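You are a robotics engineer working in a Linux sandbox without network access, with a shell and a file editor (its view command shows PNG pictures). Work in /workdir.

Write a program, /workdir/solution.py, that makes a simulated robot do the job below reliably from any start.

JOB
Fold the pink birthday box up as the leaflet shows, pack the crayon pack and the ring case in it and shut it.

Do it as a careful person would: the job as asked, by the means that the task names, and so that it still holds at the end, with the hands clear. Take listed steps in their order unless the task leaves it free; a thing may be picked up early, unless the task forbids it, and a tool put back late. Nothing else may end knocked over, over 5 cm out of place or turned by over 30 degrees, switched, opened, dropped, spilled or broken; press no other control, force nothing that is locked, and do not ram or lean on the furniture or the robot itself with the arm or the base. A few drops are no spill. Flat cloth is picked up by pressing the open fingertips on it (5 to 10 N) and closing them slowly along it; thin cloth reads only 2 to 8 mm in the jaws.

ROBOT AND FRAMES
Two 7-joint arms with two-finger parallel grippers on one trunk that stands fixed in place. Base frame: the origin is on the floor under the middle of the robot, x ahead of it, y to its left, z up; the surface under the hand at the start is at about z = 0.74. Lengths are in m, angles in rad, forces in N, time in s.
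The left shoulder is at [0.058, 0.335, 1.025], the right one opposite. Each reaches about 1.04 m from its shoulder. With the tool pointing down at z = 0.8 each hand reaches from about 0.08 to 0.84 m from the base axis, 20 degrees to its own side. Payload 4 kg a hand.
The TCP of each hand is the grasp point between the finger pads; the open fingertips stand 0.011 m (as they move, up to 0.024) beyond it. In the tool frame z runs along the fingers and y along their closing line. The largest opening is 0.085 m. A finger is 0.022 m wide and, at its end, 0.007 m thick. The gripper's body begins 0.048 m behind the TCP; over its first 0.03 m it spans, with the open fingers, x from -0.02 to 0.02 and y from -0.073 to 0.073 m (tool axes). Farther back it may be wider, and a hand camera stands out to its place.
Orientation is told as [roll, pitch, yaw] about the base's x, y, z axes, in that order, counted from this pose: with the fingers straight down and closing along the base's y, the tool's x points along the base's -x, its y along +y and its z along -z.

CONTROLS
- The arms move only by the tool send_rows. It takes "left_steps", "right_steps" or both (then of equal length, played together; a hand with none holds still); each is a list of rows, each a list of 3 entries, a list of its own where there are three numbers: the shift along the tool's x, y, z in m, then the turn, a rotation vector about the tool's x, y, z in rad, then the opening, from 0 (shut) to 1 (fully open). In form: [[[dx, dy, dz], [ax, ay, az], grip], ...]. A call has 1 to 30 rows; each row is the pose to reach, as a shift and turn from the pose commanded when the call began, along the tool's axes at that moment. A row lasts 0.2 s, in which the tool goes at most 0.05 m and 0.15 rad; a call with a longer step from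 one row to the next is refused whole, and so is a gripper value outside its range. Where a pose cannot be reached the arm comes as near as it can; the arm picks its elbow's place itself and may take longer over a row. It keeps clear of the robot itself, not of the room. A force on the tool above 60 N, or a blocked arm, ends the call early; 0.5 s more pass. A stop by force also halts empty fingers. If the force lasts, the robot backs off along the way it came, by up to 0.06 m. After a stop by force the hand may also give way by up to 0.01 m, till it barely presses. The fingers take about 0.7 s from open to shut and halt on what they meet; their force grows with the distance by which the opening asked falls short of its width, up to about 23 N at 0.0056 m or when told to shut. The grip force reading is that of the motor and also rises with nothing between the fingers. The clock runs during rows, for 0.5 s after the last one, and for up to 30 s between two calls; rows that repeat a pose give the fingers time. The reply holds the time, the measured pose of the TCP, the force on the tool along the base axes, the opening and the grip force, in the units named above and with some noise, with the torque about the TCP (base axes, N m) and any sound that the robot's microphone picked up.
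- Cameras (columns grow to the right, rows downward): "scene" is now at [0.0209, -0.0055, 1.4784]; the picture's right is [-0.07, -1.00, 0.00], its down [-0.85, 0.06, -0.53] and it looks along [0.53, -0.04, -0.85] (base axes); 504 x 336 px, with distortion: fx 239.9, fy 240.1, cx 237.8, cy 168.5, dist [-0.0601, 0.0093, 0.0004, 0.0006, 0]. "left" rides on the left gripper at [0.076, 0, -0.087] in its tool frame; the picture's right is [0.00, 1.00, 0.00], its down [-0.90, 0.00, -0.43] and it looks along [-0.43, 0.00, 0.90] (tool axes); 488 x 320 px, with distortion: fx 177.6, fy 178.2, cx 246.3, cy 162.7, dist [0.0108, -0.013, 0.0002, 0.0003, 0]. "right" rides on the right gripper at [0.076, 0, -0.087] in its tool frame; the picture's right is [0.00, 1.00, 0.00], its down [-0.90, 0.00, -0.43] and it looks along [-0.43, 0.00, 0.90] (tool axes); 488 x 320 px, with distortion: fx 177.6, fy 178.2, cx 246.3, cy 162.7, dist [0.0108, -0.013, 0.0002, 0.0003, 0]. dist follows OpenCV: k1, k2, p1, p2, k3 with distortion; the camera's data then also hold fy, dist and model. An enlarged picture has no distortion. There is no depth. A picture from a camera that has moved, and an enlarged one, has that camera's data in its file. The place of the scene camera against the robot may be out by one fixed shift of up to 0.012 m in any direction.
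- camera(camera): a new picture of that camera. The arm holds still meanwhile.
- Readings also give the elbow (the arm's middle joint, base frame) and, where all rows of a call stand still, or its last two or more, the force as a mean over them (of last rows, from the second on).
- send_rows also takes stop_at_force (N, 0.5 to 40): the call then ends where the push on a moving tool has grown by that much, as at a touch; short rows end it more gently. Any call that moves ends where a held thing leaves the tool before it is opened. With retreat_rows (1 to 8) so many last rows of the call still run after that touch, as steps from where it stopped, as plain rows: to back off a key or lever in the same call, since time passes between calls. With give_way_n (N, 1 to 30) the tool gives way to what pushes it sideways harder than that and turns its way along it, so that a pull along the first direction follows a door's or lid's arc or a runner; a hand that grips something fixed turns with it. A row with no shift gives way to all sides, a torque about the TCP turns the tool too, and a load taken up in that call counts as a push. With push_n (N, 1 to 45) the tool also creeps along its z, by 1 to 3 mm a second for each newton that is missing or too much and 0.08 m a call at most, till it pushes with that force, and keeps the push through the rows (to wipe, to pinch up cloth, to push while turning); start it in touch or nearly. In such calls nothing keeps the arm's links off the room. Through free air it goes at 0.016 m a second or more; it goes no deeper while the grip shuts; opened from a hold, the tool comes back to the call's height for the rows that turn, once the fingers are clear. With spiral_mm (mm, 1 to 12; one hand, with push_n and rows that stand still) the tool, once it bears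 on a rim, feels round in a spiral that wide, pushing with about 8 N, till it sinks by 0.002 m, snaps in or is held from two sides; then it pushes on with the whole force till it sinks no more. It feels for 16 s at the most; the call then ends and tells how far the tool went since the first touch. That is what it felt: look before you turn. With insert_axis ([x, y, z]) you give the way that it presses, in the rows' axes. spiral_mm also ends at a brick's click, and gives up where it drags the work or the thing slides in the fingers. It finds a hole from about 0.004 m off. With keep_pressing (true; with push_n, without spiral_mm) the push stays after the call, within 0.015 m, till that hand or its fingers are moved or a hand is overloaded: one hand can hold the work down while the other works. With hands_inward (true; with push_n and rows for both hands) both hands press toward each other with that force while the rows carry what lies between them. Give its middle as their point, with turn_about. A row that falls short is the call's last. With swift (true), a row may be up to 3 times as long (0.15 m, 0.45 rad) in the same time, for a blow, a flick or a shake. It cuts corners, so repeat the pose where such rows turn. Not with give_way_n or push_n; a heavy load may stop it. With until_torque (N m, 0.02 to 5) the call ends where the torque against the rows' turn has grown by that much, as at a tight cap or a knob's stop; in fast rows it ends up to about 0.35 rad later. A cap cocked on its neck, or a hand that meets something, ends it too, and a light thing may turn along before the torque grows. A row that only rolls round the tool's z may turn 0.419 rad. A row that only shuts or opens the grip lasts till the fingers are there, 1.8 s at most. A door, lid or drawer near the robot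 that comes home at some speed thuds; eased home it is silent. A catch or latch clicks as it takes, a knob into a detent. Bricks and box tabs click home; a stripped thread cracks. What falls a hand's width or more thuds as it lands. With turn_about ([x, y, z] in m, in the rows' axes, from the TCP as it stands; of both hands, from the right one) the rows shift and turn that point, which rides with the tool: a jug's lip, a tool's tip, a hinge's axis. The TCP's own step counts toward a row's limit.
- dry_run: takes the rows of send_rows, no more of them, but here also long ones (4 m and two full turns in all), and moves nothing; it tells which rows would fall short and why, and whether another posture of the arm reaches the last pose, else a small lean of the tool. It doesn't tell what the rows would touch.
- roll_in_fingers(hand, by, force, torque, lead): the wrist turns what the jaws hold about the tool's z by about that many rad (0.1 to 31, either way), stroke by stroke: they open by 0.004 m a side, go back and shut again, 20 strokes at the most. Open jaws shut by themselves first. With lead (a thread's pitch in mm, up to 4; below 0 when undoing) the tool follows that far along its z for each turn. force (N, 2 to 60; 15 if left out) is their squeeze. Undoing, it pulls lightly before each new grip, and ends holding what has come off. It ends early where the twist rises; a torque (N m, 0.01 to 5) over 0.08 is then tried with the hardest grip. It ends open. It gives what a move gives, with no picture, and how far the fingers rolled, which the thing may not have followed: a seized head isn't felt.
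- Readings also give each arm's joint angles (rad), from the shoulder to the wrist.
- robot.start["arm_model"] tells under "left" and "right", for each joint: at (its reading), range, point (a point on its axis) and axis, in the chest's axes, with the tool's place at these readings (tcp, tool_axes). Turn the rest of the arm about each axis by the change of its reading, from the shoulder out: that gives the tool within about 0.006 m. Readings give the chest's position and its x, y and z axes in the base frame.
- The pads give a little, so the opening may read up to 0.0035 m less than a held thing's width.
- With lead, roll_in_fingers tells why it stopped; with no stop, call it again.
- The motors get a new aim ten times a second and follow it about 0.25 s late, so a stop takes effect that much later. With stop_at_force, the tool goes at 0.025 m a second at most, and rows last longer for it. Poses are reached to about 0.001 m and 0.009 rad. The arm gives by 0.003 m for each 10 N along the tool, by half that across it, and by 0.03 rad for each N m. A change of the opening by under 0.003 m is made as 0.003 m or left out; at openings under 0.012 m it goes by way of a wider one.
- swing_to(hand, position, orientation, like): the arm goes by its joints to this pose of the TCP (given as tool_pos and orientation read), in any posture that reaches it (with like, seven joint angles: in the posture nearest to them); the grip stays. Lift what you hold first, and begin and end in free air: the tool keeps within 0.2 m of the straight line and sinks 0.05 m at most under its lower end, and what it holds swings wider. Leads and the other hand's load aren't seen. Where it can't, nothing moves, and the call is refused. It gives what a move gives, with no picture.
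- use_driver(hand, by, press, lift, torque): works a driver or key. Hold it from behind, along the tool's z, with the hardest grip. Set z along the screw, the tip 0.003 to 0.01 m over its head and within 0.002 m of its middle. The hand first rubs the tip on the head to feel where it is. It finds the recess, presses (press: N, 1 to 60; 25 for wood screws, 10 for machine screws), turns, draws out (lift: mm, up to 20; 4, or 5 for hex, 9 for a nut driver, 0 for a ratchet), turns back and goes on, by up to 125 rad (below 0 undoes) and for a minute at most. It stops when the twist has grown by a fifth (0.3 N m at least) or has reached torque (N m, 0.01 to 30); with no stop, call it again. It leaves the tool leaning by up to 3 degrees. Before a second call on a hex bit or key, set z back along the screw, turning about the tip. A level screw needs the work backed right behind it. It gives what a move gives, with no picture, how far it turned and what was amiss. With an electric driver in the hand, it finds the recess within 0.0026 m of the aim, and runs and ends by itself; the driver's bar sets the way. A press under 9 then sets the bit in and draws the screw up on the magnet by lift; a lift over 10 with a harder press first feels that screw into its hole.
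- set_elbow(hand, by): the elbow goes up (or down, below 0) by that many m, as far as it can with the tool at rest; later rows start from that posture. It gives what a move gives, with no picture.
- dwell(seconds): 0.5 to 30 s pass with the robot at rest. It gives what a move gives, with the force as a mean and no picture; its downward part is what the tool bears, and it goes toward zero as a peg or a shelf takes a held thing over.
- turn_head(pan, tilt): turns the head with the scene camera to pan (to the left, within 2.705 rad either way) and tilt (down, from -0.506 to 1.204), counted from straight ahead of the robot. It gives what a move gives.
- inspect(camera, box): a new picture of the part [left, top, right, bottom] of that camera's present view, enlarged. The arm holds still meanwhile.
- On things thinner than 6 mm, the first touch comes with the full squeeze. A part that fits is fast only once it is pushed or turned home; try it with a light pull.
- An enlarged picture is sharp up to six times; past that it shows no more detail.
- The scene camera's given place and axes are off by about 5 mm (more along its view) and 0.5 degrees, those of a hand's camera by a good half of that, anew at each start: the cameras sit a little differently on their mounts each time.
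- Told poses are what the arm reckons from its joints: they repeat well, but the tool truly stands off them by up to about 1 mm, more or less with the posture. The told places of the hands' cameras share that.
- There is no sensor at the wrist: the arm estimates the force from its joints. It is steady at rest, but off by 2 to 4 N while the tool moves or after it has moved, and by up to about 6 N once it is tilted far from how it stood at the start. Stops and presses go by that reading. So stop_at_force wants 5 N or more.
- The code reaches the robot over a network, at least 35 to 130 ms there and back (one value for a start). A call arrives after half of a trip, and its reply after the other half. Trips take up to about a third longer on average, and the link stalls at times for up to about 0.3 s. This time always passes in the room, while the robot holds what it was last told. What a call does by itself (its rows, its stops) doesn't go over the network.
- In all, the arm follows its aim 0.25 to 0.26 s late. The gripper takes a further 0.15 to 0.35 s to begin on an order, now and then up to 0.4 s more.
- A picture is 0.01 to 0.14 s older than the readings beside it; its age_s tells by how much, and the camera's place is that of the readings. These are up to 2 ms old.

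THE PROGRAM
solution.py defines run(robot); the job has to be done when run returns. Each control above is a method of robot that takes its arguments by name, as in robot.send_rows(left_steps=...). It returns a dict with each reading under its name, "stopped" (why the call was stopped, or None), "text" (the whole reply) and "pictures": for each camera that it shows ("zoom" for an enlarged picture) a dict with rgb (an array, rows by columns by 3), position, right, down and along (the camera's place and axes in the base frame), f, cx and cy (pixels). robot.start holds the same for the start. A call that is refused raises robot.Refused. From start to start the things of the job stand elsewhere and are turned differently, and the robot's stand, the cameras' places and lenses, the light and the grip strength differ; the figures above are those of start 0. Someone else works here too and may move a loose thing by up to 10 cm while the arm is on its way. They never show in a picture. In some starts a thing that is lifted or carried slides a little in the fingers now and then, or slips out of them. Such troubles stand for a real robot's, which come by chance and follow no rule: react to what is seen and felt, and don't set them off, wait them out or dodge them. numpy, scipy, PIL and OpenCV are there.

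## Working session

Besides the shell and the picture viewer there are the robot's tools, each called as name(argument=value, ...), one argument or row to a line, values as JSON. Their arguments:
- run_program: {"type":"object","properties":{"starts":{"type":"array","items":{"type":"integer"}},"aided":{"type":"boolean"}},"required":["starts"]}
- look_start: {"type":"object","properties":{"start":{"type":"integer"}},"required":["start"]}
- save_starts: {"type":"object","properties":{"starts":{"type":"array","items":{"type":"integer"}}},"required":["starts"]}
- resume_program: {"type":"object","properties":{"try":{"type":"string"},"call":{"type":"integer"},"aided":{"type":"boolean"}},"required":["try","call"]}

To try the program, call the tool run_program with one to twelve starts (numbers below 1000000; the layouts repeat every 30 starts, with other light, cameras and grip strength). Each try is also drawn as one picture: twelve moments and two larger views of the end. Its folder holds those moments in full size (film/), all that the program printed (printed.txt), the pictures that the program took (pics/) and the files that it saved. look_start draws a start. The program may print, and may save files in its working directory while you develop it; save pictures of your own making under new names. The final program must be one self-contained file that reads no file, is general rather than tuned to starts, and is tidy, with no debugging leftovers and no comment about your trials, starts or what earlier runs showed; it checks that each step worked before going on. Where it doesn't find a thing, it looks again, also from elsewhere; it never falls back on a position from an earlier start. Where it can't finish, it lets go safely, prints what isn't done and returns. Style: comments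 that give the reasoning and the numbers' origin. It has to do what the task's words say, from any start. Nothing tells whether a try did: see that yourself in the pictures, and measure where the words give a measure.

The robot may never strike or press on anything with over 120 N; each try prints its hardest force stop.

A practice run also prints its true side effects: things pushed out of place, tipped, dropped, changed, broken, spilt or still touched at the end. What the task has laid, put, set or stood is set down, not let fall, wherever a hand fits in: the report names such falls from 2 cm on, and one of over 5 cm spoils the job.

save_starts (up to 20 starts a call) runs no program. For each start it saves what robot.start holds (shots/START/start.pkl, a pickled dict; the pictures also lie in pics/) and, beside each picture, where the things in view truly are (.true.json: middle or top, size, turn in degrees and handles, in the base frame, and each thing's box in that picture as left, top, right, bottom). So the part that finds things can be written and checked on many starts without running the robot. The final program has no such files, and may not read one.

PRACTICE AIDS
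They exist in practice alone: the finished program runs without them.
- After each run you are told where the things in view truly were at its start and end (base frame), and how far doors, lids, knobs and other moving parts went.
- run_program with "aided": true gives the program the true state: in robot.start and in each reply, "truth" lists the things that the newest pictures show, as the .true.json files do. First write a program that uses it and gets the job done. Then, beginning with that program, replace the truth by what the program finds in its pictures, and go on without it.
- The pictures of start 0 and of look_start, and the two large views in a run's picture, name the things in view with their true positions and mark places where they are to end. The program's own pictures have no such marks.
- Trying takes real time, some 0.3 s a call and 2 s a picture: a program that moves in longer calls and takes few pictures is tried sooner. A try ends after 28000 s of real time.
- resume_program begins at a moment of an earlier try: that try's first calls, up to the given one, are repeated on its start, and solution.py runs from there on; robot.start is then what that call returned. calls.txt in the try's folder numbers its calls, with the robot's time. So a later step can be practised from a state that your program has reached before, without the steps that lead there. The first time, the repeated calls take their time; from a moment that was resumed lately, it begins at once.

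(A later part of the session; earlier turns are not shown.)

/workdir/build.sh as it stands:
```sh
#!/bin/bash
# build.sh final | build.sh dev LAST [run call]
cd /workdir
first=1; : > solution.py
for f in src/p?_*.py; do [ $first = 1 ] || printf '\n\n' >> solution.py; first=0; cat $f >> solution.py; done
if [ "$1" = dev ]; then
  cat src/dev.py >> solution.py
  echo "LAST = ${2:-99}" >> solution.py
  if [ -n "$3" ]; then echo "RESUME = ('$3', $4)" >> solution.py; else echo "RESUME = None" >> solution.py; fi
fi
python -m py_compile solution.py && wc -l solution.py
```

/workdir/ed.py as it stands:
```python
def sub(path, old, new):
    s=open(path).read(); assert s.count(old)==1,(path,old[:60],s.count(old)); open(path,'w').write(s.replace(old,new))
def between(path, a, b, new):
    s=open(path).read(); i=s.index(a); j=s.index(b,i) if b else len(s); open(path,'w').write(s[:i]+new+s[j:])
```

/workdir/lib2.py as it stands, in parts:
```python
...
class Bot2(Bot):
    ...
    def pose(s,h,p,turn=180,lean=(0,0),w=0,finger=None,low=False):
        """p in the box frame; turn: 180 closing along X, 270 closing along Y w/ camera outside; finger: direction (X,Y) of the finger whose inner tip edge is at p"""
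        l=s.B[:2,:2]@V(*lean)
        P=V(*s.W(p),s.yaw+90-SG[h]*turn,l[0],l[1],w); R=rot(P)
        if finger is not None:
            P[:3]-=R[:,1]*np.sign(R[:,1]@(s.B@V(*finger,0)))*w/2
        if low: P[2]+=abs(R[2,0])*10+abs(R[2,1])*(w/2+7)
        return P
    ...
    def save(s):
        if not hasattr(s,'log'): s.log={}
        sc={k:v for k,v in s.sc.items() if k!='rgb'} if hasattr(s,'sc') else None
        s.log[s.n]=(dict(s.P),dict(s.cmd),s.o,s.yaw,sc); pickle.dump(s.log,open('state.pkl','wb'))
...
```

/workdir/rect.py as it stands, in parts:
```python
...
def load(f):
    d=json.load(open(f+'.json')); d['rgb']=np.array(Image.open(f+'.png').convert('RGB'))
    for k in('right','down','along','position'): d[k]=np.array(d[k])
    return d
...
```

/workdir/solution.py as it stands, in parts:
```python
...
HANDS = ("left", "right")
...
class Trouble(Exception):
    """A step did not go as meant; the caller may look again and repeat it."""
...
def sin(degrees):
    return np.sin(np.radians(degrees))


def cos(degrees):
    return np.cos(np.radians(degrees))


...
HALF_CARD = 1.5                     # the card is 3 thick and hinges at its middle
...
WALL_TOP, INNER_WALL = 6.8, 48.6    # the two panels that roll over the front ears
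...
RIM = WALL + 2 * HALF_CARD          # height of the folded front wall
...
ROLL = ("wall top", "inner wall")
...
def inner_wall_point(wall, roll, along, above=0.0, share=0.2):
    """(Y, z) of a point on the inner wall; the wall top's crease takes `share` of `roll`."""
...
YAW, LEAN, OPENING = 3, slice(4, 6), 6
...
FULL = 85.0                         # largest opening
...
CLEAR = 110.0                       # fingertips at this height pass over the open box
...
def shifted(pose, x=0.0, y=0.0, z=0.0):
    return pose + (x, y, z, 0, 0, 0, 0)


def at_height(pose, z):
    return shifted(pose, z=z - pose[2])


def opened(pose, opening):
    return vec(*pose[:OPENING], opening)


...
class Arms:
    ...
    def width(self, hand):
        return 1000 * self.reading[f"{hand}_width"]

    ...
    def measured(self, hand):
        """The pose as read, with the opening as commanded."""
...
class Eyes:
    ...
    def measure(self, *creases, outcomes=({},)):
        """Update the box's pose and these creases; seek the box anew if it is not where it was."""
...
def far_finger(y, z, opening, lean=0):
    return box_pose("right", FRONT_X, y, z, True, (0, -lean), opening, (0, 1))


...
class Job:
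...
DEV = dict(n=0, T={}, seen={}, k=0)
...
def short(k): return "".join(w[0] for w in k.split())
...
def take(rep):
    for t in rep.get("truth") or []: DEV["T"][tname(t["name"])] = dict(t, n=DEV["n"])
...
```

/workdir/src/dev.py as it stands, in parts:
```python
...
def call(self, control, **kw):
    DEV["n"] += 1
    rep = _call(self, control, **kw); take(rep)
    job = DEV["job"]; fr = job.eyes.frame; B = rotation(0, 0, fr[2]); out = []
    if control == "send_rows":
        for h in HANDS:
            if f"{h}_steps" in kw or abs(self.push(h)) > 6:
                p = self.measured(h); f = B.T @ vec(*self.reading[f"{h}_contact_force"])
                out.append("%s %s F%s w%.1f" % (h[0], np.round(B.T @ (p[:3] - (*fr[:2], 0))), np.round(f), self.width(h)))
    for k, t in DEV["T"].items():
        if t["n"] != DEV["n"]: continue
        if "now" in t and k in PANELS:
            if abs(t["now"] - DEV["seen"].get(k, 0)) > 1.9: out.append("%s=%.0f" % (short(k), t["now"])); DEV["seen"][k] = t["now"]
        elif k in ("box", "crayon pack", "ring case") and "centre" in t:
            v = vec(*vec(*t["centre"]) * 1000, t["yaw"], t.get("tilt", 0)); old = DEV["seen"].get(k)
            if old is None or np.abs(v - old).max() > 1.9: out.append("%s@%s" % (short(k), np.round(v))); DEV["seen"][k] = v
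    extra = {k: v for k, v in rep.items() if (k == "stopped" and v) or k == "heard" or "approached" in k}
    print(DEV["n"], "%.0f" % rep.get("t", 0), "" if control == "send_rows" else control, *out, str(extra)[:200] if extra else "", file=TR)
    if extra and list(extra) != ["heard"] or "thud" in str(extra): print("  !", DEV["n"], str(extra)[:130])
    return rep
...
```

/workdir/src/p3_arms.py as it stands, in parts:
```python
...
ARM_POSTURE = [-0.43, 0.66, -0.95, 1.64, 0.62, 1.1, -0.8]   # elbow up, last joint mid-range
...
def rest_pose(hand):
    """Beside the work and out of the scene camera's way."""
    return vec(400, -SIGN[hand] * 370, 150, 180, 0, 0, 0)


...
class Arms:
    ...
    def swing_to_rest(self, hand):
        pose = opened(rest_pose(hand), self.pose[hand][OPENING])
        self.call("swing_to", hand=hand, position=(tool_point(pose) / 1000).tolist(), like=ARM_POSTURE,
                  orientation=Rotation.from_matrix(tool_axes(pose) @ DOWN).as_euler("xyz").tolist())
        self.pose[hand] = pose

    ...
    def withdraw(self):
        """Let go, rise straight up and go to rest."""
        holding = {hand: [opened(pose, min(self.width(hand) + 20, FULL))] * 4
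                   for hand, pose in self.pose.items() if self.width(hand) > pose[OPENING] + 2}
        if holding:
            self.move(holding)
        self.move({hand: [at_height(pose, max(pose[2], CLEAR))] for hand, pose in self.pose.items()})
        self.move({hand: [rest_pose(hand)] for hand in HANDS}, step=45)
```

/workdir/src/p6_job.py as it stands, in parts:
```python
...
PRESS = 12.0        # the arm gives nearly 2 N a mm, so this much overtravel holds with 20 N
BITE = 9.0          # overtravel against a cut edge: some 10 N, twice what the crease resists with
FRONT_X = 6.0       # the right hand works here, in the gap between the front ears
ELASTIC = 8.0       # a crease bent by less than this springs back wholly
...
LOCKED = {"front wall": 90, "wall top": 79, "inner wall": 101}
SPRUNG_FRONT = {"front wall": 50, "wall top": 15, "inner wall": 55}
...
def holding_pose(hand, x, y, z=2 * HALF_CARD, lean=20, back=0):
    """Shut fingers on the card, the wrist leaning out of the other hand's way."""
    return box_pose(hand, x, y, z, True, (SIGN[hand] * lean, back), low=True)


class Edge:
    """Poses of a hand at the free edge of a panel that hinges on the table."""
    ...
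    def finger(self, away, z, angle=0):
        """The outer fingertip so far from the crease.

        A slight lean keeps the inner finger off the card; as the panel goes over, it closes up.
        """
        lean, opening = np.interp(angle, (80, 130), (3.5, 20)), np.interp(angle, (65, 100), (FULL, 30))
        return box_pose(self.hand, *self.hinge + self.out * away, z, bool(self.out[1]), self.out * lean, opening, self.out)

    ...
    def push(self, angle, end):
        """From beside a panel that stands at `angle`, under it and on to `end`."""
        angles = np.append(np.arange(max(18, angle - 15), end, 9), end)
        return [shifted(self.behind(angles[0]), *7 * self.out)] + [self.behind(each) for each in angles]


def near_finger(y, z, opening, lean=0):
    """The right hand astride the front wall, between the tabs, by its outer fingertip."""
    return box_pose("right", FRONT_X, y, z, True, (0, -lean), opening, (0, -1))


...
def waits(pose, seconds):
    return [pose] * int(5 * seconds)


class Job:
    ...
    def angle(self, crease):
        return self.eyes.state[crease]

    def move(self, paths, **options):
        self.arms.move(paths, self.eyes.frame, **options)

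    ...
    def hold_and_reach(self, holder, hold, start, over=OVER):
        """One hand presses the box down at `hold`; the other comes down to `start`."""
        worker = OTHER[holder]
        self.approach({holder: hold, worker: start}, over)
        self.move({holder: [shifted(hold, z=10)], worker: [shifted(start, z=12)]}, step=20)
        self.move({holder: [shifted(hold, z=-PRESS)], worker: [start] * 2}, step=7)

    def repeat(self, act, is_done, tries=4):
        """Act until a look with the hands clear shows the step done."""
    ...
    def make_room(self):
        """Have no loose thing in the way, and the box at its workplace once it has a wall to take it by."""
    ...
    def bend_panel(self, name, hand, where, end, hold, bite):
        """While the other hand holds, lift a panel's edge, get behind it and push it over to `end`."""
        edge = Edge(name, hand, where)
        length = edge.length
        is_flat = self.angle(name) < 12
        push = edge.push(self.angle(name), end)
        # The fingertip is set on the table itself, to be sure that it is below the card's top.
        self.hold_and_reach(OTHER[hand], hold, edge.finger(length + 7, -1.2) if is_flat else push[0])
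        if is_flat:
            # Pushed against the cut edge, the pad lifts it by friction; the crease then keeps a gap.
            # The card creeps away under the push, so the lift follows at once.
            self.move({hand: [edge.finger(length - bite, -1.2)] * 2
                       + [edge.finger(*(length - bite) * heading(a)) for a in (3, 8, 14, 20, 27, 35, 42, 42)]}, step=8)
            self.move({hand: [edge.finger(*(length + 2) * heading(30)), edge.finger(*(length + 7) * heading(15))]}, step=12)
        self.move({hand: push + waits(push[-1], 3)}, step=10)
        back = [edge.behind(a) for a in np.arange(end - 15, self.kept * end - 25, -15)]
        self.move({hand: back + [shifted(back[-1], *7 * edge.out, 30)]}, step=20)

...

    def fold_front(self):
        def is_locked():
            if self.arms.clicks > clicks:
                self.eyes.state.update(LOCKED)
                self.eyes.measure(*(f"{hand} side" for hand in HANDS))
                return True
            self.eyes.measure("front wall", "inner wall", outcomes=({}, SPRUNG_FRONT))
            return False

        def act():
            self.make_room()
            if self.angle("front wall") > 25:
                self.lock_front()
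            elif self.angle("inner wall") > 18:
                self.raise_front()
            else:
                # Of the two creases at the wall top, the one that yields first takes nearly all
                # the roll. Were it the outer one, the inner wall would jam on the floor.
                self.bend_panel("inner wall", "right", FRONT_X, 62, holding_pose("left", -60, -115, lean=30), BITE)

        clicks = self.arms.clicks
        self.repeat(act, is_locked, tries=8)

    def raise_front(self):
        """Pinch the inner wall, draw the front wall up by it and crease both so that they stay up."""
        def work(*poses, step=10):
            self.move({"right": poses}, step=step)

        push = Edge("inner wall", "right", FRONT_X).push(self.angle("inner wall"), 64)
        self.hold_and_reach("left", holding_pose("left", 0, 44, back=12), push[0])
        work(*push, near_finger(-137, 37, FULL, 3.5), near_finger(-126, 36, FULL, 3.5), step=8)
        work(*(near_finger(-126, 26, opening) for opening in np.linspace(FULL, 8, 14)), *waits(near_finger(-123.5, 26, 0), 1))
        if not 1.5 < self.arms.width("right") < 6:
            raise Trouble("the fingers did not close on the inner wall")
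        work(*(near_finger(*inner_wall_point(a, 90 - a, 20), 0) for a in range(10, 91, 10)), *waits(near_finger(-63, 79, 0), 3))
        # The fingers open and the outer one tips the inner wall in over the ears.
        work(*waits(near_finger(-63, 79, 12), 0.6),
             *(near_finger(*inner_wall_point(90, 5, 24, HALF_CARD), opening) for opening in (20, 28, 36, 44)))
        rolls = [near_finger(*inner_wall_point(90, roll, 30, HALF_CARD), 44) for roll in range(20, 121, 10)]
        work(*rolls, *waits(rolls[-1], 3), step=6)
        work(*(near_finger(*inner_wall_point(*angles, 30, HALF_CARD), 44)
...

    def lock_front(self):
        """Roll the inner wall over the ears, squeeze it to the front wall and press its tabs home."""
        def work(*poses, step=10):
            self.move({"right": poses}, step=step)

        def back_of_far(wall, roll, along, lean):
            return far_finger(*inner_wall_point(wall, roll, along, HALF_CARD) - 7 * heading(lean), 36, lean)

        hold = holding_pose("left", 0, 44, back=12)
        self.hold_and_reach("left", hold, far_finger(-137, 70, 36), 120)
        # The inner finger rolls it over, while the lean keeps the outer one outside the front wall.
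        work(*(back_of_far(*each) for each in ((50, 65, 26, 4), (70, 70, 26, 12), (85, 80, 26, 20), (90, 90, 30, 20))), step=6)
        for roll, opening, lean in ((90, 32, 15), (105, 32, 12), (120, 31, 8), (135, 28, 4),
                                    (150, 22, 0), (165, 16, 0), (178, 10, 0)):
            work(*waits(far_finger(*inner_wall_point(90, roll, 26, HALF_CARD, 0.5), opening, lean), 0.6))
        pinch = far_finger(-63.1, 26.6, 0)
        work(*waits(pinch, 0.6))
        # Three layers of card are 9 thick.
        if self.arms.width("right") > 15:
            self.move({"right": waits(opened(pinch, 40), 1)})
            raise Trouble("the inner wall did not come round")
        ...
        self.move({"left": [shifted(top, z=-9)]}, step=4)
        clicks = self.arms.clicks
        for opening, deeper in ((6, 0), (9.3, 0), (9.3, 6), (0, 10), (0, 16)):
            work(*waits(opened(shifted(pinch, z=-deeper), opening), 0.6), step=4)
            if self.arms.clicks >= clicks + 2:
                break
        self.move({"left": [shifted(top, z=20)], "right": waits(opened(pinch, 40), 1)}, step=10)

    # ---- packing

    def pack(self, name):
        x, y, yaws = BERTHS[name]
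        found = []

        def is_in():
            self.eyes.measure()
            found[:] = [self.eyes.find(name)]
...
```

```bash
cd /workdir; grep -n "^LIFT\|^BITE\|^PRESS" runs/046_start21/solution.py; cp -r src src_bak1; python - <<'E'
from ed import *
p="src/p6_job.py"
between(p,"    def fold_front(self):","    def lock_front(self):",'''    def fold_front(self):
        def is_locked():
            if self.arms.clicks > clicks:
                self.eyes.state.update(LOCKED)
                self.eyes.measure(*(f"{hand} side" for hand in HANDS))
                return True
            self.eyes.measure("front wall", "inner wall", outcomes=({}, SPRUNG_FRONT))
            return False

        def act():
            self.make_room()
            if self.angle("front wall") > 25:
                self.lock_front()
            else:
                self.raise_front()

        clicks = self.arms.clicks
        self.repeat(act, is_locked, tries=8)

    def raise_front(self):
        """Pinch the inner wall, draw the front wall up by it and crease both so that they stay up."""
        def work(*poses, step=10):
            self.move({"right": poses}, step=step)

        def pressed(lean):
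            """The pinch drives the inner wall's crease down on the table, and leans about it."""
            return near_finger(-122.5 + 13 * sin(lean), HALF_CARD + 13 * cos(lean) - PRESS, 0, -lean)

        edge, hold = Edge("inner wall", "right", FRONT_X), holding_pose("left", 0, 44, back=12)
        roll = sum(map(self.angle, ROLL))
        if roll < 12:
            lift = [edge.finger(INNER_WALL + 7, -1.2)] + waits(edge.finger(INNER_WALL - BITE, -1.2), 0.4)
            lift += [near_finger(*inner_wall_point(0, a, INNER_WALL - BITE, HALF_CARD, 0.5), FULL, 3.5) for a in LIFT]
        else:
            lift = edge.push(roll, 50)
        self.hold_and_reach("left", hold, lift[0])
        work(*lift, *(near_finger(y, z, FULL, 3.5) for y, z in ((-147, 35), (-137, 37), (-126, 36))), step=8)
        work(*(near_finger(-126, 26, opening) for opening in np.linspace(FULL, 8, 14)), *waits(near_finger(-122.5, 26, 0), 1))
        if not 1.5 < self.arms.width("right") < 6:
            raise Trouble("the fingers did not close on the inner wall")
        # Of the two creases at the wall top, the weaker takes nearly all the roll. Were that the
        # outer one, the inner wall would jam on the floor; so the inner one is worked first.
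        work(pressed(0), step=4)
        aside = holding_pose("left", -130, 60, CLEAR)
        self.move({"left": [at_height(hold, 90), aside]}, step=25)
        self.move({"right": waits(pressed(38), 3)}, turn=3)
        self.move({"right": [pressed(0)]}, turn=5)
        self.move({"left": [at_height(hold, 90), shifted(hold, z=10)]}, step=25)
        self.move({"left": [shifted(hold, z=-PRESS)]}, step=7)
        work(*(near_finger(*inner_wall_point(a, 90 - a, 13 + a / 13), 0) for a in range(0, 91, 10)), *waits(near_finger(-63, 79, 0), 3))
        # The fingers open and the outer one tips the inner wall in over the ears.
        work(*waits(near_finger(-63, 79, 12), 0.6),
             *(near_finger(*inner_wall_point(90, 5, 24, HALF_CARD), opening) for opening in (20, 28, 36, 44)))
        rolls = [near_finger(*inner_wall_point(90, roll, 30, HALF_CARD), 44) for roll in range(20, 121, 10)]
        work(*rolls, *waits(rolls[-1], 3), step=6)
        work(*(near_finger(*inner_wall_point(*angles, 30, HALF_CARD), 44)
               for angles in ((90, 90), (80, 70), (60, 60), (40, 50), (30, 40))), near_finger(-135, CLEAR, 44), step=15)

''')
E
grep -n "LIFT" -B1 -A1 runs/046_start21/solution.py | head -20
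```

```text
990:PRESS = 10.0        # the arm gives about 2 N a mm, so this much overtravel holds with 20 N
991:BITE = 9.0          # overtravel against a cut edge: some 10 N, twice what the crease resists with
992:LIFT = [3, 8, 14, 20, 27, 35, 42]   # angles by which a flat panel is lifted, gently at first
991-BITE = 9.0          # overtravel against a cut edge: some 10 N, twice what the crease resists with
992:LIFT = [3, 8, 14, 20, 27, 35, 42]   # angles by which a flat panel is lifted, gently at first
993-ELASTIC = 8.0       # a crease bent by less than this springs back wholly
--
1215-            self.move({hand: [finger(length - bite, -1.2)] * 2
1216:                       + [finger(*(length - bite) * heading(a)) for a in LIFT + [42]]}, step=8)
1217-            self.move({hand: [finger(*(length + 2) * heading(30)), finger(*(length + 7) * heading(15)),
--
1322-            work(*waits(near(tip + BITE, -1.2), 0.4),
1323:                 *(near(*inner_wall_point(0, a, INNER_WALL - BITE, HALF_CARD, 0.5)) for a in LIFT),
1324-                 near(-147, 35), near(-137, 37), near(-126, 36), step=8)
```

```bash
cd /workdir; python - <<'E'
from ed import *
p="src/p6_job.py"
sub(p,'FRONT_X = 6.0 ','LIFT = (3, 8, 14, 20, 27, 35, 42)   # angles by which a flat panel is lifted, gently at first\nFRONT_X = 6.0 ')
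sub(p,'for a in (3, 8, 14, 20, 27, 35, 42, 42)]','for a in (*LIFT, LIFT[-1])]')
E
./build.sh dev 7 046_start2 137
```

```text
1622 solution.py
```

resume_program(
  try="046_start2",
  call=137,
  aided=true,
)

```text
start 2: the program ran to its end; ended at 607 s after 183 calls; force stops 0; side effects: none; picture: runs/048_start2/film.png
truly, at the start (base frame, m): pink birthday box middle [0.524, -0.005, 0.741], turned -149.0 degrees; crayon pack middle [0.375, -0.144, 0.748], turned -175.0 degrees; pink birthday box inside top [0.525, -0.006, 0.743], turned -149.0 degrees; ring case middle [0.745, 0.146, 0.753], turned -127.0 degrees; pink birthday box left front ear middle [0.569, 0.13, 0.741], turned to -0.0 degrees (shut 90.0, open 0.0); pink birthday box inner wall middle [0.448, 0.124, 0.741], turned to -0.0 degrees (shut 90.0, open 0.0); pink birthday box wall top middle [0.462, 0.099, 0.741], turned to -0.0 degrees (shut 90.0, open 0.0); pink birthday box front wall middle [0.477, 0.075, 0.741], turned to -0.0 degrees (shut 90.0, open 0.0); pink birthday box right lid wing middle [0.535, -0.21, 0.741], turned to 0.0 degrees (shut 90.0, open 0.0); pink birthday box right back ear middle [0.479, -0.138, 0.741], turned to 0.0 degrees (shut 90.0, open 0.0); pink birthday box left side middle [0.616, 0.05, 0.741], turned to -0.0 degrees (shut 90.0, open 0.0); pink birthday box lid middle [0.616, -0.159, 0.741], turned to -0.0 degrees (shut 90.0, open 0.0); pink birthday box back wall middle [0.572, -0.084, 0.741], turned to -0.0 degrees (shut 90.0, open 0.0); pink birthday box lid flap middle [0.658, -0.229, 0.741], turned to 0.0 degrees (shut 90.0, open 0.0); pink birthday box right side middle [0.432, -0.06, 0.741], turned to -0.0 degrees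 (shut 90.0, open 0.0); pink birthday box right front ear middle [0.385, 0.02, 0.741], turned to -0.0 degrees (shut 90.0, open 0.0)
truly, at the end (base frame, m): pink birthday box middle [0.419, -0.014, 0.742], turned -121.0 degrees; crayon pack middle [0.555, -0.327, 0.748], turned -174.0 degrees; pink birthday box inside top [0.421, -0.015, 0.743], turned -121.0 degrees; ring case middle [0.745, 0.146, 0.753], turned -127.0 degrees; pink birthday box right lid wing middle [0.527, -0.19, 0.742], turned to 0.0 degrees (shut 90.0, open 0.0); pink birthday box right back ear middle [0.447, -0.096, 0.77], turned to 84.9 degrees (shut 90.0, open 0.0); pink birthday box right side middle [0.376, -0.086, 0.767], turned to 84.0 degrees (shut 90.0, open 0.0); pink birthday box left front ear middle [0.392, 0.067, 0.77], turned to 86.8 degrees (shut 90.0, open 0.0); pink birthday box left side middle [0.463, 0.058, 0.767], turned to 83.7 degrees (shut 90.0, open 0.0); pink birthday box lid middle [0.573, -0.106, 0.741], turned to 0.0 degrees (shut 90.0, open 0.0); pink birthday box wall top middle [0.335, 0.036, 0.785], turned to 39.1 degrees (shut 90.0, open 0.0); pink birthday box back wall middle [0.499, -0.061, 0.742], turned to -0.0 degrees (shut 90.0, open 0.0); pink birthday box inner wall middle [0.356, 0.024, 0.797], turned to 70.1 degrees (shut 90.0, open 0.0); pink birthday box lid flap middle [0.644, -0.148, 0.742], turned to 0.1 degrees (shut 90.0, open 0.0); pink birthday box right front ear middle [0.335, -0.028, 0.77], turned to 86.7 degrees (shut 90.0, open 0.0); pink birthday box front wall middle [0.349, 0.028, 0.762], turned to 52.2 degrees (shut 90.0, open 0.0)
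truly, parts that move: pink birthday box left front ear turns from 90 (shut) to 0 (open) degrees: -0 at the start, -32.1 to 149.7 on the way, 86.8 at the end; pink birthday box inner wall turns from 90 (shut) to 0 (open) degrees: -0 at the start, -2.4 to 128 on the way, 70.1 at the end; pink birthday box wall top turns from 90 (shut) to 0 (open) degrees: -0 at the start, -0 to 70.3 on the way, 39.1 at the end; pink birthday box front wall turns from 90 (shut) to 0 (open) degrees: -0 at the start, -3.4 to 90.6 on the way, 52.2 at the end; pink birthday box right lid wing turns from 90 (shut) to 0 (open) degrees: 0 at the start, 0 to 0 on the way, 0 at the end; pink birthday box right back ear turns from 90 (shut) to 0 (open) degrees: 0 at the start, -44.8 to 147.7 on the way, 84.9 at the end; pink birthday box left side turns from 90 (shut) to 0 (open) degrees: -0 at the start, -0 to 148 on the way, 83.7 at the end; pink birthday box lid turns from 90 (shut) to 0 (open) degrees: -0 at the start, -0.2 to 0.2 on the way, 0 at the end
  ! 174 {'stopped': 'stopped in row 3 (right hand): the held thing left the tool; the commanded pose is now the measured one'}
Trying again: the inner wall did not come round.
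Trying again: the inner wall did not come round.
Trying again: the inner wall did not come round.
  ! 270 {'stopped': 'stopped in row 1 (right hand): the held thing left the tool; the commanded pose is now the measured one'}
Trying again: the inner wall did not come round.
  ! 292 {'stopped': 'stopped in row 1 (right hand): the held thing left the tool; the commanded pose is now the measured one'}
Trying again: the inner wall did not come round.
  ! 314 {'stopped': 'stopped in row 1 (right hand): the held thing left the tool; the commanded pose is now the measured one'}
Trying again: the inner wall did not come round.
FAILED 138 raising and locking the front wall GiveUp('the inner wall did not come round')
t=607 320
```

```bash
cd /workdir; sed -n '1,62p' runs/048_start2/trace.txt | grep -v "thing\|camera\|inspect" | cut -c1-170
```

```text
== 6 raising and locking the front wall
    fit share 0.80 fw=0 iw=-1 err [ 1.5 -0.7 -0. ] 
    fit share 0.80  err [ 1.5 -0.7 -0. ] 
143 273  l [ 1. 44. 69.] F[ 1.  1. -1.] w0.0 r [   6. -137.   56.] F[0. 0. 2.] w85.1 lbe=85 
new pink 0
145 274  l [-0. 44. 18.] F[-1. -1.  1.] w0.0 r [   6. -138.   13.] F[ 0. -0. -1.] w85.1 
146 275  l [ 1. 44.  6.] F[-3. -3. 18.] w0.0 r [   6. -138.    1.] F[-0. -0.  1.] w85.1 
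147 280  l [ 1. 49.  6.] F[-0.  2. 15.] w0.0 r [  6. -86.  39.] F[ 1. -2.  1.] w85.1 b@[ 427.  -17.  741. -118.    0.] iw=50 wt=26 fw=4 
148 285  l [ 1. 49.  6.] F[-0.  2. 15.] w0.0 r [   6. -119.   39.] F[-0.  3. -1.] w3.0 iw=56 wt=24 fw=9 
149 287  l [ 1. 49.  6.] F[-1.  2. 16.] w0.0 r [   6. -121.   14.] F[ 8.  2. 25.] w3.0 iw=87 wt=2 fw=-0 
150 289  l [-130.   60.  113.] F[-1.  1.  2.] w0.0 r [   6. -121.   14.] F[ 7.  2. 25.] w3.0 
151 295  r [   5. -113.   11.] F[ 6.  3. 24.] w3.0 b@[ 426.  -17.  743. -118.    0.] iw=128 fw=-2 
152 297  r [   5. -121.   14.] F[ 6.  2. 24.] w3.3 iw=91 
153 300  l [ 1. 44. 17.] F[2. 0. 0.] w0.0 r [   5. -121.   14.] F[ 6.  1. 25.] w3.0 
154 301  l [ 1. 44.  6.] F[-2. -4. 19.] w0.0 r [   5. -121.   14.] F[ 6.  1. 24.] w3.0 b@[ 426.  -17.  741. -118.    0.] wt=0 fw=-0 
155 308  l [ 1. 46.  7.] F[-1. -3. 22.] w0.0 r [  6. -64.  78.] F[ 1.  0. -2.] w3.3 b@[ 427.  -18.  744. -118.    3.] lfe=89 bw=3 rfe=89 iw=-2 wt=6 fw=84 
156 310  l [ 1. 46.  7.] F[-1. -3. 22.] w0.0 r [  6. -64.  78.] F[ 1.  0. -3.] w3.0 
157 311  l [ 1. 46.  6.] F[-1. -3. 19.] w0.0 r [  5. -44.  82.] F[1. 1. 1.] w44.0 b@[ 428.  -18.  741. -118.    0.] bw=0 rfe=87 iw=40 wt=11 fw=69 
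158 317  l [ 1. 46.  6.] F[-1. -2. 19.] w0.0 r [  6. -15.  47.] F[2. 2. 4.] w45.5 lfe=94 ls=86 rfe=88 iw=95 wt=20 fw=82 
159 321  l [ 1. 46.  6.] F[-1. -3. 19.] w0.0 r [   6. -114.  110.] F[0. 0. 1.] w44.0 lfe=87 rfe=87 iw=41 wt=10 fw=45 
160 322  l [ -0.  44. 110.] F[-1.  1. -2.] w0.0 r [   6. -113.  109.] F[0. 1. 1.] w44.0 ls=84 
161 326  l [-329. -202.  150.] F[-1.  2.  0.] w0.0 r [324. 146. 152.] F[-1.  1. -1.] w0.0 
    fit share 0.80 fw=45 iw=38 err [ 1.8 -0.5  0.4] {'wt': 4}
    fit share 0.84  err [ 1.7 -0.8  0.3] {'wt': 4}
166 333  l [  0.  44. 120.] F[-1.  0. -1.] w0.0 r [   6. -156.  118.] F[ 1.  1. -0.] w36.3 
new pink 0
168 335  l [ 0. 44. 18.] F[-1.  0. -0.] w0.0 r [   6. -155.   82.] F[-0.  1. -0.] w36.3 
169 336  l [ 1. 44.  6.] F[-2. -5. 19.] w0.0 r [   6. -155.   69.] F[-0. -1. -1.] w36.3 
170 341  l [ 1. 45.  6.] F[-2. -4. 19.] w0.0 r [  6. -58.  52.] F[0. 0. 2.] w36.3 lfe=91 rfe=91 iw=74 wt=18 fw=90 
171 342  l [ 1. 45.  6.] F[-2. -4. 18.] w0.0 r [  6. -52.  55.] F[-0. -2.  1.] w32.9 
172 343  l [ 1. 45.  6.] F[-1. -4. 18.] w0.0 r [  6. -52.  49.] F[ 1. -1.  3.] w32.9 iw=85 
173 344  l [ 1. 45.  6.] F[-2. -4. 18.] w0.0 r [  6. -53.  43.] F[1. 0. 5.] w30.7 iw=98 wt=20 
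175 346  l [ 1. 45.  6.] F[-1. -4. 20.] w0.0 r [  5. -55.  38.] F[ 1. -1.  3.] w27.8 
176 348  l [ 1. 45.  6.] F[-1. -4. 20.] w0.0 r [  6. -57.  37.] F[2. 0. 8.] w24.8 iw=116 wt=22 lbe=83 
177 349  l [ 1. 45.  6.] F[-1. -3. 20.] w0.0 r [  6. -58.  35.] F[ 1.  2. 12.] w21.5 iw=119 wt=25 
178 351  l [ 1. 45.  6.] F[-1. -3. 20.] w0.0 r [  6. -60.  32.] F[ 1.  3. 11.] w17.0 rs=86 ls=86 iw=124 wt=32 
179 353  l [ 1. 45.  6.] F[-1. -4. 21.] w0.0 r [  6. -62.  29.] F[-0.  2.  6.] w12.9 wt=45 
180 356  l [-60. -62.  68.] F[ 0.  2. -1.] w0.0 iw=121 wt=59 
181 358  l [-60. -61.  61.] F[-0. -3. 28.] w0.0 
182 359  l [-60. -61.  61.] F[ 0. -3. 28.] w0.0 r [  6. -64.  27.] F[-1.  0.  3.] w9.2 iw=119 wt=61 
183 361  l [-61. -61.  60.] F[-0. -2. 25.] w0.0 r [  7. -62.  26.] F[ 1.  2. -1.] w12.6 rs=88 ls=88 iw=103 wt=70 
184 362  l [-61. -61.  60.] F[-0. -2. 25.] w0.0 r [  6. -62.  26.] F[ 5.  1. 12.] w12.6 
185 363  l [-61. -61.  60.] F[-0. -2. 25.] w0.0 r [  6. -62.  26.] F[ 7.  0. 21.] w11.8 
186 365  l [-61. -61.  60.] F[-0. -2. 24.] w0.0 r [  6. -62.  26.] F[10. -1. 33.] w11.8 
187 367  l [-61. -62.  78.] F[-1. -0. -2.] w0.0 r [  6. -63.  25.] F[ 2.  1. -1.] w40.0 b@[ 423.  -17.  741. -120.    0.] rfe=89 iw=91 wt=51 fw=87 
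188 368  l [-60. -62. 109.] F[-1.  0. -1.] w0.0 r [  6. -63. 110.] F[-0.  0.  0.] w40.0 b@[ 428.  -19.  742. -119.    0.] rs=84 lfe=87 ls=84 rfe=87 iw=70 wt=39 fw=52 
```

```bash
cd /workdir; cat > exp2.py <<'E'
def run(robot):
    job = DEV["job"] = Job(robot); take(robot.start)
    saved = pickle.load(open("/workdir/runs/046_start2/state.pkl", "rb"))
    first, job.arms.pose, d, e = saved[137]; job.__dict__.update(d); job.eyes.__dict__.update(e)
    job.eyes.state.update(x=429.3, y=-19.0, yaw=-117.8); self=job
    job.arms.pose["right"][OPENING]=16; job.arms.pose["left"][OPENING]=0
    job.arms.pose["left"][YAW]=240;job.arms.pose["right"][YAW]=60
    job.arms.pose={h:job.arms.measured(h) for h in HANDS}
    def sh(t):
        print(t, "Fl%.0f Fr%.0f w%.1f"%(job.arms.push("left"),job.arms.push("right"),job.arms.width("right")), *("%s=%.0f"%(short(k),DEV["T"][k]["now"]) for k in ("front wall","wall top","inner wall")), job.arms.clicks)
    hold = holding_pose("left", 0, 44, back=12)
    top = holding_pose("left", -60, -62, RIM, 30)
    pinch = far_finger(-63.1, 26.6, 0)
    self.move({"right": waits(opened(pinch, 13), 1)}); sh("13")
    self.move({"left": [at_height(hold, 25), at_height(hold, 90), shifted(top, z=30), shifted(top, z=10)]}, step=20); sh("over")
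    for w in OPENINGS:
        self.move({"right": waits(opened(pinch, 15), 1)})
        self.move({"right": waits(opened(pinch, w), 1.4)}); sh(w)
        for z in (-3,-9):
            self.move({"left": waits(shifted(top, z=z),0.4)}, step=4); sh(" z%d"%z)
        if job.arms.clicks>=2: break
        self.move({"left": [shifted(top, z=10)]}, step=6)
E
./build.sh dev 7; cat exp2.py >> solution.py; echo "OPENINGS=(12,11,10.3,9.6,9,8)" >> solution.py
```

```text
1622 solution.py
```

resume_program(
  try="048_start2",
  call=178,
  aided=true,
)

```text
start 2: the program ran to its end; ended at 380 s after 16 calls; force stops 0; side effects: party box front is still touched; party box roll is still touched; party box inner is still touched; picture: runs/049_start2/film.png
truly, at the start (base frame, m): pink birthday box middle [0.524, -0.005, 0.741], turned -149.0 degrees; crayon pack middle [0.375, -0.144, 0.748], turned -175.0 degrees; pink birthday box inside top [0.525, -0.006, 0.743], turned -149.0 degrees; ring case middle [0.745, 0.146, 0.753], turned -127.0 degrees; pink birthday box left front ear middle [0.569, 0.13, 0.741], turned to -0.0 degrees (shut 90.0, open 0.0); pink birthday box inner wall middle [0.448, 0.124, 0.741], turned to -0.0 degrees (shut 90.0, open 0.0); pink birthday box wall top middle [0.462, 0.099, 0.741], turned to -0.0 degrees (shut 90.0, open 0.0); pink birthday box front wall middle [0.477, 0.075, 0.741], turned to -0.0 degrees (shut 90.0, open 0.0); pink birthday box right lid wing middle [0.535, -0.21, 0.741], turned to 0.0 degrees (shut 90.0, open 0.0); pink birthday box right back ear middle [0.479, -0.138, 0.741], turned to 0.0 degrees (shut 90.0, open 0.0); pink birthday box left side middle [0.616, 0.05, 0.741],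 turned to -0.0 degrees (shut 90.0, open 0.0); pink birthday box lid middle [0.616, -0.159, 0.741], turned to -0.0 degrees (shut 90.0, open 0.0); pink birthday box back wall middle [0.572, -0.084, 0.741], turned to -0.0 degrees (shut 90.0, open 0.0); pink birthday box lid flap middle [0.658, -0.229, 0.741], turned to 0.0 degrees (shut 90.0, open 0.0); pink birthday box right side middle [0.432, -0.06, 0.741], turned to -0.0 degrees (shut 90.0, open 0.0); pink birthday box right front ear middle [0.385, 0.02, 0.741], turned to -0.0 degrees (shut 90.0, open 0.0)
truly, at the end (base frame, m): pink birthday box middle [0.429, -0.017, 0.742], turned -117.0 degrees; pink birthday box inside top [0.43, -0.018, 0.743], turned -117.0 degrees; ring case middle [0.745, 0.146, 0.753], turned -127.0 degrees; pink birthday box wall top middle [0.373, 0.011, 0.792], turned to 91.7 degrees (shut 90.0, open 0.0); pink birthday box front wall middle [0.369, 0.013, 0.767], turned to 90.5 degrees (shut 90.0, open 0.0); pink birthday box inner wall middle [0.375, 0.01, 0.767], turned to 88.8 degrees (shut 90.0, open 0.0); pink birthday box right front ear middle [0.349, -0.036, 0.767], turned to 90.0 degrees (shut 90.0, open 0.0); pink birthday box left front ear middle [0.395, 0.058, 0.767], turned to 90.0 degrees (shut 90.0, open 0.0); pink birthday box left side middle [0.465, 0.056, 0.767], turned to 89.4 degrees (shut 90.0, open 0.0); pink birthday box right side middle [0.392, -0.09, 0.767], turned to 89.4 degrees (shut 90.0, open 0.0); pink birthday box left back ear middle [0.512, 0.001, 0.767], turned to 82.8 degrees (shut 90.0, open 0.0); pink birthday box right back ear middle [0.463, -0.094, 0.767], turned to 85.4 degrees (shut 90.0, open 0.0); pink birthday box back wall middle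 [0.511, -0.058, 0.742], turned to -0.0 degrees (shut 90.0, open 0.0); pink birthday box lid middle [0.589, -0.097, 0.742], turned to 0.0 degrees (shut 90.0, open 0.0); pink birthday box left lid wing middle [0.634, -0.013, 0.742], turned to 0.0 degrees (shut 90.0, open 0.0); pink birthday box right lid wing middle [0.549, -0.184, 0.742], turned to 0.0 degrees (shut 90.0, open 0.0)
truly, parts that move: pink birthday box left front ear turns from 90 (shut) to 0 (open) degrees: -0 at the start, -0 to 94.2 on the way, 90 at the end; pink birthday box inner wall turns from 90 (shut) to 0 (open) degrees: -0 at the start, -2.4 to 128 on the way, 88.8 at the end; pink birthday box wall top turns from 90 (shut) to 0 (open) degrees: -0 at the start, -0 to 91.7 on the way, 91.7 at the end; pink birthday box front wall turns from 90 (shut) to 0 (open) degrees: -0 at the start, -3.4 to 90.6 on the way, 90.5 at the end; pink birthday box right lid wing turns from 90 (shut) to 0 (open) degrees: 0 at the start, 0 to 0 on the way, 0 at the end; pink birthday box right back ear turns from 90 (shut) to 0 (open) degrees: 0 at the start, 0 to 85.6 on the way, 85.4 at the end; pink birthday box left side turns from 90 (shut) to 0 (open) degrees: -0 at the start, -0 to 89.4 on the way, 89.4 at the end; pink birthday box lid turns from 90 (shut) to 0 (open) degrees: -0 at the start, -0.1 to 0.2 on the way, 0 at the end
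13 Fl21 Fr6 w14.1 fw=90 wt=46 iw=122 0
over Fl11 Fr3 w14.1 fw=90 wt=48 iw=121 0
12 Fl9 Fr0 w13.7 fw=90 wt=50 iw=120 0
 z-3 Fl30 Fr-0 w12.6 fw=90 wt=70 iw=104 0
 z-9 Fl44 Fr-0 w12.6 fw=90 wt=70 iw=104 0
11 Fl4 Fr0 w11.8 fw=90 wt=68 iw=107 0
 z-3 Fl30 Fr0 w11.1 fw=90 wt=70 iw=106 0
 z-9 Fl44 Fr0 w11.1 fw=90 wt=70 iw=107 0
10.3 Fl4 Fr-0 w11.1 fw=90 wt=68 iw=109 0
 z-3 Fl27 Fr-1 w10.4 fw=90 wt=83 iw=97 2
 z-9 Fl38 Fr-1 w10.0 fw=90 wt=92 iw=89 2
```

```bash
cd /workdir; ./build.sh dev 7; cat exp2.py >> solution.py; echo "OPENINGS=(8.6,9.5)" >> solution.py
```

```text
1622 solution.py
```

resume_program(
  try="048_start2",
  call=178,
  aided=true,
)

```text
start 2: the program ran to its end; ended at 366 s after 7 calls; force stops 0; side effects: party box front is still touched; party box inner is still touched; party box roll is still touched; picture: runs/050_start2/film.png
truly, at the start (base frame, m): pink birthday box middle [0.524, -0.005, 0.741], turned -149.0 degrees; crayon pack middle [0.375, -0.144, 0.748], turned -175.0 degrees; pink birthday box inside top [0.525, -0.006, 0.743], turned -149.0 degrees; ring case middle [0.745, 0.146, 0.753], turned -127.0 degrees; pink birthday box left front ear middle [0.569, 0.13, 0.741], turned to -0.0 degrees (shut 90.0, open 0.0); pink birthday box inner wall middle [0.448, 0.124, 0.741], turned to -0.0 degrees (shut 90.0, open 0.0); pink birthday box wall top middle [0.462, 0.099, 0.741], turned to -0.0 degrees (shut 90.0, open 0.0); pink birthday box front wall middle [0.477, 0.075, 0.741], turned to -0.0 degrees (shut 90.0, open 0.0); pink birthday box right lid wing middle [0.535, -0.21, 0.741], turned to 0.0 degrees (shut 90.0, open 0.0); pink birthday box right back ear middle [0.479, -0.138, 0.741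], turned to 0.0 degrees (shut 90.0, open 0.0); pink birthday box left side middle [0.616, 0.05, 0.741], turned to -0.0 degrees (shut 90.0, open 0.0); pink birthday box lid middle [0.616, -0.159, 0.741], turned to -0.0 degrees (shut 90.0, open 0.0); pink birthday box back wall middle [0.572, -0.084, 0.741], turned to -0.0 degrees (shut 90.0, open 0.0); pink birthday box lid flap middle [0.658, -0.229, 0.741], turned to 0.0 degrees (shut 90.0, open 0.0); pink birthday box right side middle [0.432, -0.06, 0.741], turned to -0.0 degrees (shut 90.0, open 0.0); pink birthday box right front ear middle [0.385, 0.02, 0.741], turned to -0.0 degrees (shut 90.0, open 0.0)
truly, at the end (base frame, m): pink birthday box middle [0.429, -0.016, 0.743], turned -114.0 degrees; crayon pack middle [0.555, -0.327, 0.748], turned -174.0 degrees; pink birthday box inside top [0.431, -0.016, 0.745], turned -114.0 degrees; ring case middle [0.745, 0.146, 0.753], turned -127.0 degrees; pink birthday box wall top middle [0.371, 0.011, 0.794], turned to 85.9 degrees (shut 90.0, open 0.0); pink birthday box inner wall middle [0.374, 0.009, 0.769], turned to 94.6 degrees (shut 90.0, open 0.0); pink birthday box front wall middle [0.368, 0.012, 0.769], turned to 89.5 degrees (shut 90.0, open 0.0); pink birthday box right front ear middle [0.35, -0.038, 0.77], turned to 89.6 degrees (shut 90.0, open 0.0); pink birthday box left side middle [0.462, 0.06, 0.767], turned to 89.1 degrees (shut 90.0, open 0.0); pink birthday box right side middle [0.396, -0.09, 0.771], turned to 89.1 degrees (shut 90.0, open 0.0); pink birthday box left back ear middle [0.512, 0.007, 0.768], turned to 82.8 degrees (shut 90.0, open 0.0); pink birthday box right back ear middle [0.468, -0.09, 0.771], turned to 85.4 degrees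 (shut 90.0, open 0.0); pink birthday box back wall middle [0.514, -0.053, 0.744], turned to -0.1 degrees (shut 90.0, open 0.0); pink birthday box left lid wing middle [0.635, -0.001, 0.742], turned to 0.3 degrees (shut 90.0, open 0.0); pink birthday box lid middle [0.593, -0.088, 0.744], turned to 0.0 degrees (shut 90.0, open 0.0); pink birthday box right lid wing middle [0.557, -0.177, 0.746], turned to 0.0 degrees (shut 90.0, open 0.0)
truly, parts that move: pink birthday box left front ear turns from 90 (shut) to 0 (open) degrees: -0 at the start, -0 to -0 on the way, -0 at the end; pink birthday box inner wall turns from 90 (shut) to 0 (open) degrees: -0 at the start, -0 to 124.4 on the way, 94.6 at the end; pink birthday box wall top turns from 90 (shut) to 0 (open) degrees: -0 at the start, -0 to 85.9 on the way, 85.9 at the end; pink birthday box front wall turns from 90 (shut) to 0 (open) degrees: -0 at the start, -0 to 90.5 on the way, 89.5 at the end; pink birthday box right lid wing turns from 90 (shut) to 0 (open) degrees: 0 at the start, 0 to 0 on the way, 0 at the end; pink birthday box right back ear turns from 90 (shut) to 0 (open) degrees: 0 at the start, 0 to 85.5 on the way, 85.4 at the end; pink birthday box left side turns from 90 (shut) to 0 (open) degrees: -0 at the start, -0 to 89.1 on the way, 89.1 at the end; pink birthday box lid turns from 90 (shut) to 0 (open) degrees: -0 at the start, -0.1 to -0 on the way, 0 at the end
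13 Fl21 Fr6 w14.1 fw=90 wt=46 iw=122 0
over Fl11 Fr3 w14.1 fw=90 wt=48 iw=121 0
8.6 Fl8 Fr2 w10.7 fw=90 wt=55 iw=121 0
  ! 5 {'stopped': 'stopped in row 5 (right hand): the held thing left the tool; the commanded pose is now the measured one', 'heard': 'c
 z-3 Fl8 Fr-1 w10.0 fw=90 wt=86 iw=95 2
 z-9 Fl15 Fr-2 w11.1 fw=90 wt=86 iw=95 2
```

```bash
cd /workdir; ls runs/047_start2/pics | sed -n '10,40p' | tr '\n' ' '; grep -n "out of reach" runs/047_start2/trace.txt | cut -c1-330 | head -3
```

```text
010_left.png 014_left.json 014_left.png 020_right.json 020_right.png 024_right.json 024_right.png 028_scene.json 028_scene.png 029_zoom.json 029_zoom.png 030_scene.json 030_scene.png 031_scene.json 031_scene.png 032_scene.json 032_scene.png 033_zoom.json 033_zoom.png 034_scene.json 034_scene.png 035_zoom.json 035_zoom.png 037_right.json 037_right.png 047_scene.json 047_scene.png 048_zoom.json 048_zoom.png 050_scene.json 050_scene.png 119:89 163  r [111. 124. 180.] F[-0. -0. -0.] w0.0 {'right hand out of reach, approached as far as the arm can': 'row 15 (row 15: joint 6, 7 at its end (1 is at the shoulder); short by 0.001 m and 0.07 rad)'}
130:96 171  l [-121.  -19.  103.] F[-1.  1. -0.] w76.2 r [171.  69. 129.] F[-1.  1.  2.] w0.0 {'right hand out of reach, approached as far as the arm can': 'row 9 (row 9: joint 6, 7 at its end (1 is at the shoulder); short by 0.01 m and 0.07 rad)'}
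142:104 183  l [-119.  -20.  104.] F[-1.  0.  1.] w76.2 r [172.  69. 129.] F[-1.  1.  0.] w0.0 {'right hand out of reach, approached as far as the arm can': 'row 9 (row 9: joint 6, 7 at its end (1 is at the shoulder); short by 0.01 m and 0.07 rad)'}
```

```bash
cd /workdir; ls runs/047_start2/pics | grep scene.png | tr '\n' ' '; python - <<'E'
from PIL import Image
import glob
fs=[f for f in sorted(glob.glob('runs/047_start2/pics/*_scene.png'))]
fs=[f for f in fs if 55<int(f.split('/')[-1][:3])<105]
pick=[fs[0],fs[3],fs[4],fs[-1]]
print(pick)
W=Image.new('RGB',(1008,672))
for i,f in enumerate(pick): W.paste(Image.open(f),(504*(i%2),336*(i//2)))
W.save('v/a.png')
E
```

```text
000_scene.png 006_scene.png 028_scene.png 030_scene.png 031_scene.png 032_scene.png 034_scene.png 047_scene.png 050_scene.png 062_scene.png 064_scene.png 067_scene.png 075_scene.png 078_scene.png 086_scene.png 088_scene.png 090_scene.png 092_scene.png 109_scene.png 111_scene.png 118_scene.png 120_scene.png 127_scene.png 129_scene.png 131_scene.png 136_scene.png ['runs/047_start2/pics/062_scene.png', 'runs/047_start2/pics/075_scene.png', 'runs/047_start2/pics/078_scene.png', 'runs/047_start2/pics/092_scene.png']
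```

View /workdir/v/a.png

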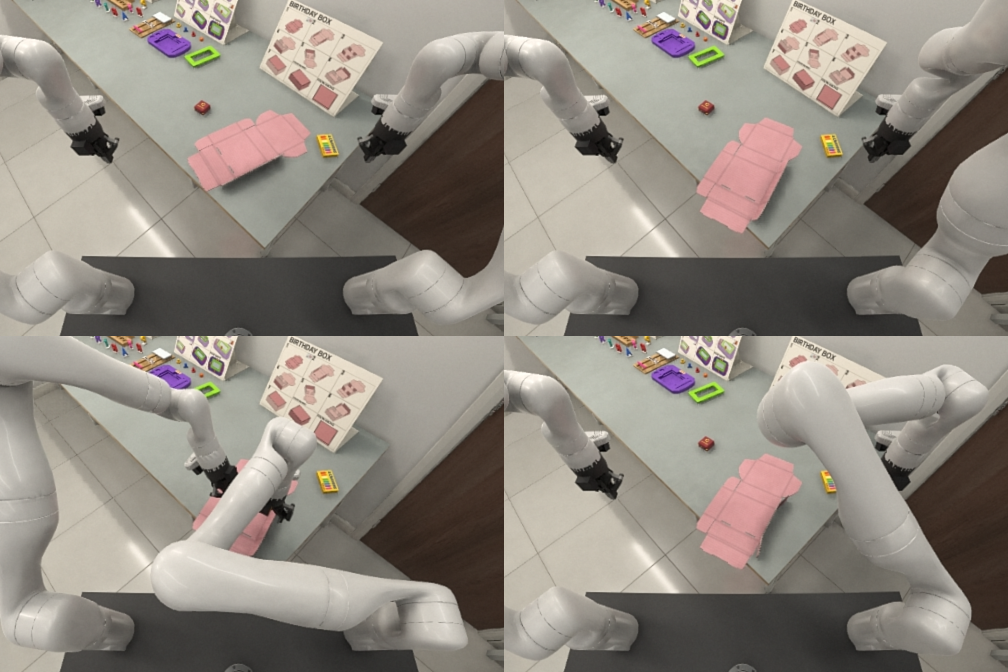

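```bash
cd /workdir; python - <<'E'
from ed import *
p="src/p3_arms.py"
sub(p,'''        self.move({hand: [rest_pose(hand)] for hand in HANDS}, step=45)
''','''        self.move({hand: [rest_pose(hand)] for hand in HANDS}, step=45)
        # Left to itself an elbow wanders from move to move, till it hides the table or a joint runs out.
        for hand in HANDS:
            if np.abs(np.subtract(self.reading[f"{hand}_joint angles"], ARM_POSTURE)[:4]).max() > 0.3:
                self.swing_to_rest(hand)
''')
p="src/p6_job.py"
between(p,'''        for roll, opening, lean in ((90, 32, 15)''','''    # ---- packing''','''        for roll, opening, lean in ((90, 32, 15), (105, 32, 12), (120, 31, 8), (135, 28, 4), (150, 22, 0), (165, 16, 0)):
            work(*waits(far_finger(*inner_wall_point(90, roll, 26, HALF_CARD, 0.5), opening, lean), 0.6))
        clicks, top = self.arms.clicks, holding_pose("left", -60, -62, RIM, 30)
        # The walls with the ears between them are 9.7 thick. The fingers only just close on
        # that, for a squeeze would keep the inner wall from sliding down into its slots.
        for opening in (9.2, 7.5, 10.2):
            work(*waits(far_finger(-63.1 + opening / 2, 26.6, opening), 1.4))
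            if self.arms.width("right") > 15:
                break
            if self.arms.pose["left"][2] < RIM:
                self.move({"left": [at_height(hold, 25), at_height(hold, 90), shifted(top, z=30)]}, step=20)
            self.move({"left": [shifted(top, z=12)]})
            for deeper in (2, 8):   # some 28 and 40 N
                if self.arms.clicks == clicks:
                    self.move({"left": waits(shifted(top, z=-deeper), 0.6)}, step=4)
            self.move({"left": [shifted(top, z=20)]}, step=8)
            if self.arms.clicks > clicks:
                break
            work(*waits(far_finger(-55.6, 26.6, 15), 1))
        work(*waits(far_finger(-43, 26.6, 40), 1))

''')
p="src/dev.py"
sub(p,'''    extra = {k: v''','''    if control == "swing_to": out.append(kw["hand"] + str(DEV.get("q" + kw["hand"])) + "->" + str(np.round(rep[kw["hand"] + "_joint angles"], 2).tolist()))
    for h in HANDS: DEV["q" + h] = np.round(self.reading[h + "_joint angles"], 2).tolist()
    extra = {k: v''')
E
./build.sh dev 13
```

```text
1629 solution.py
```

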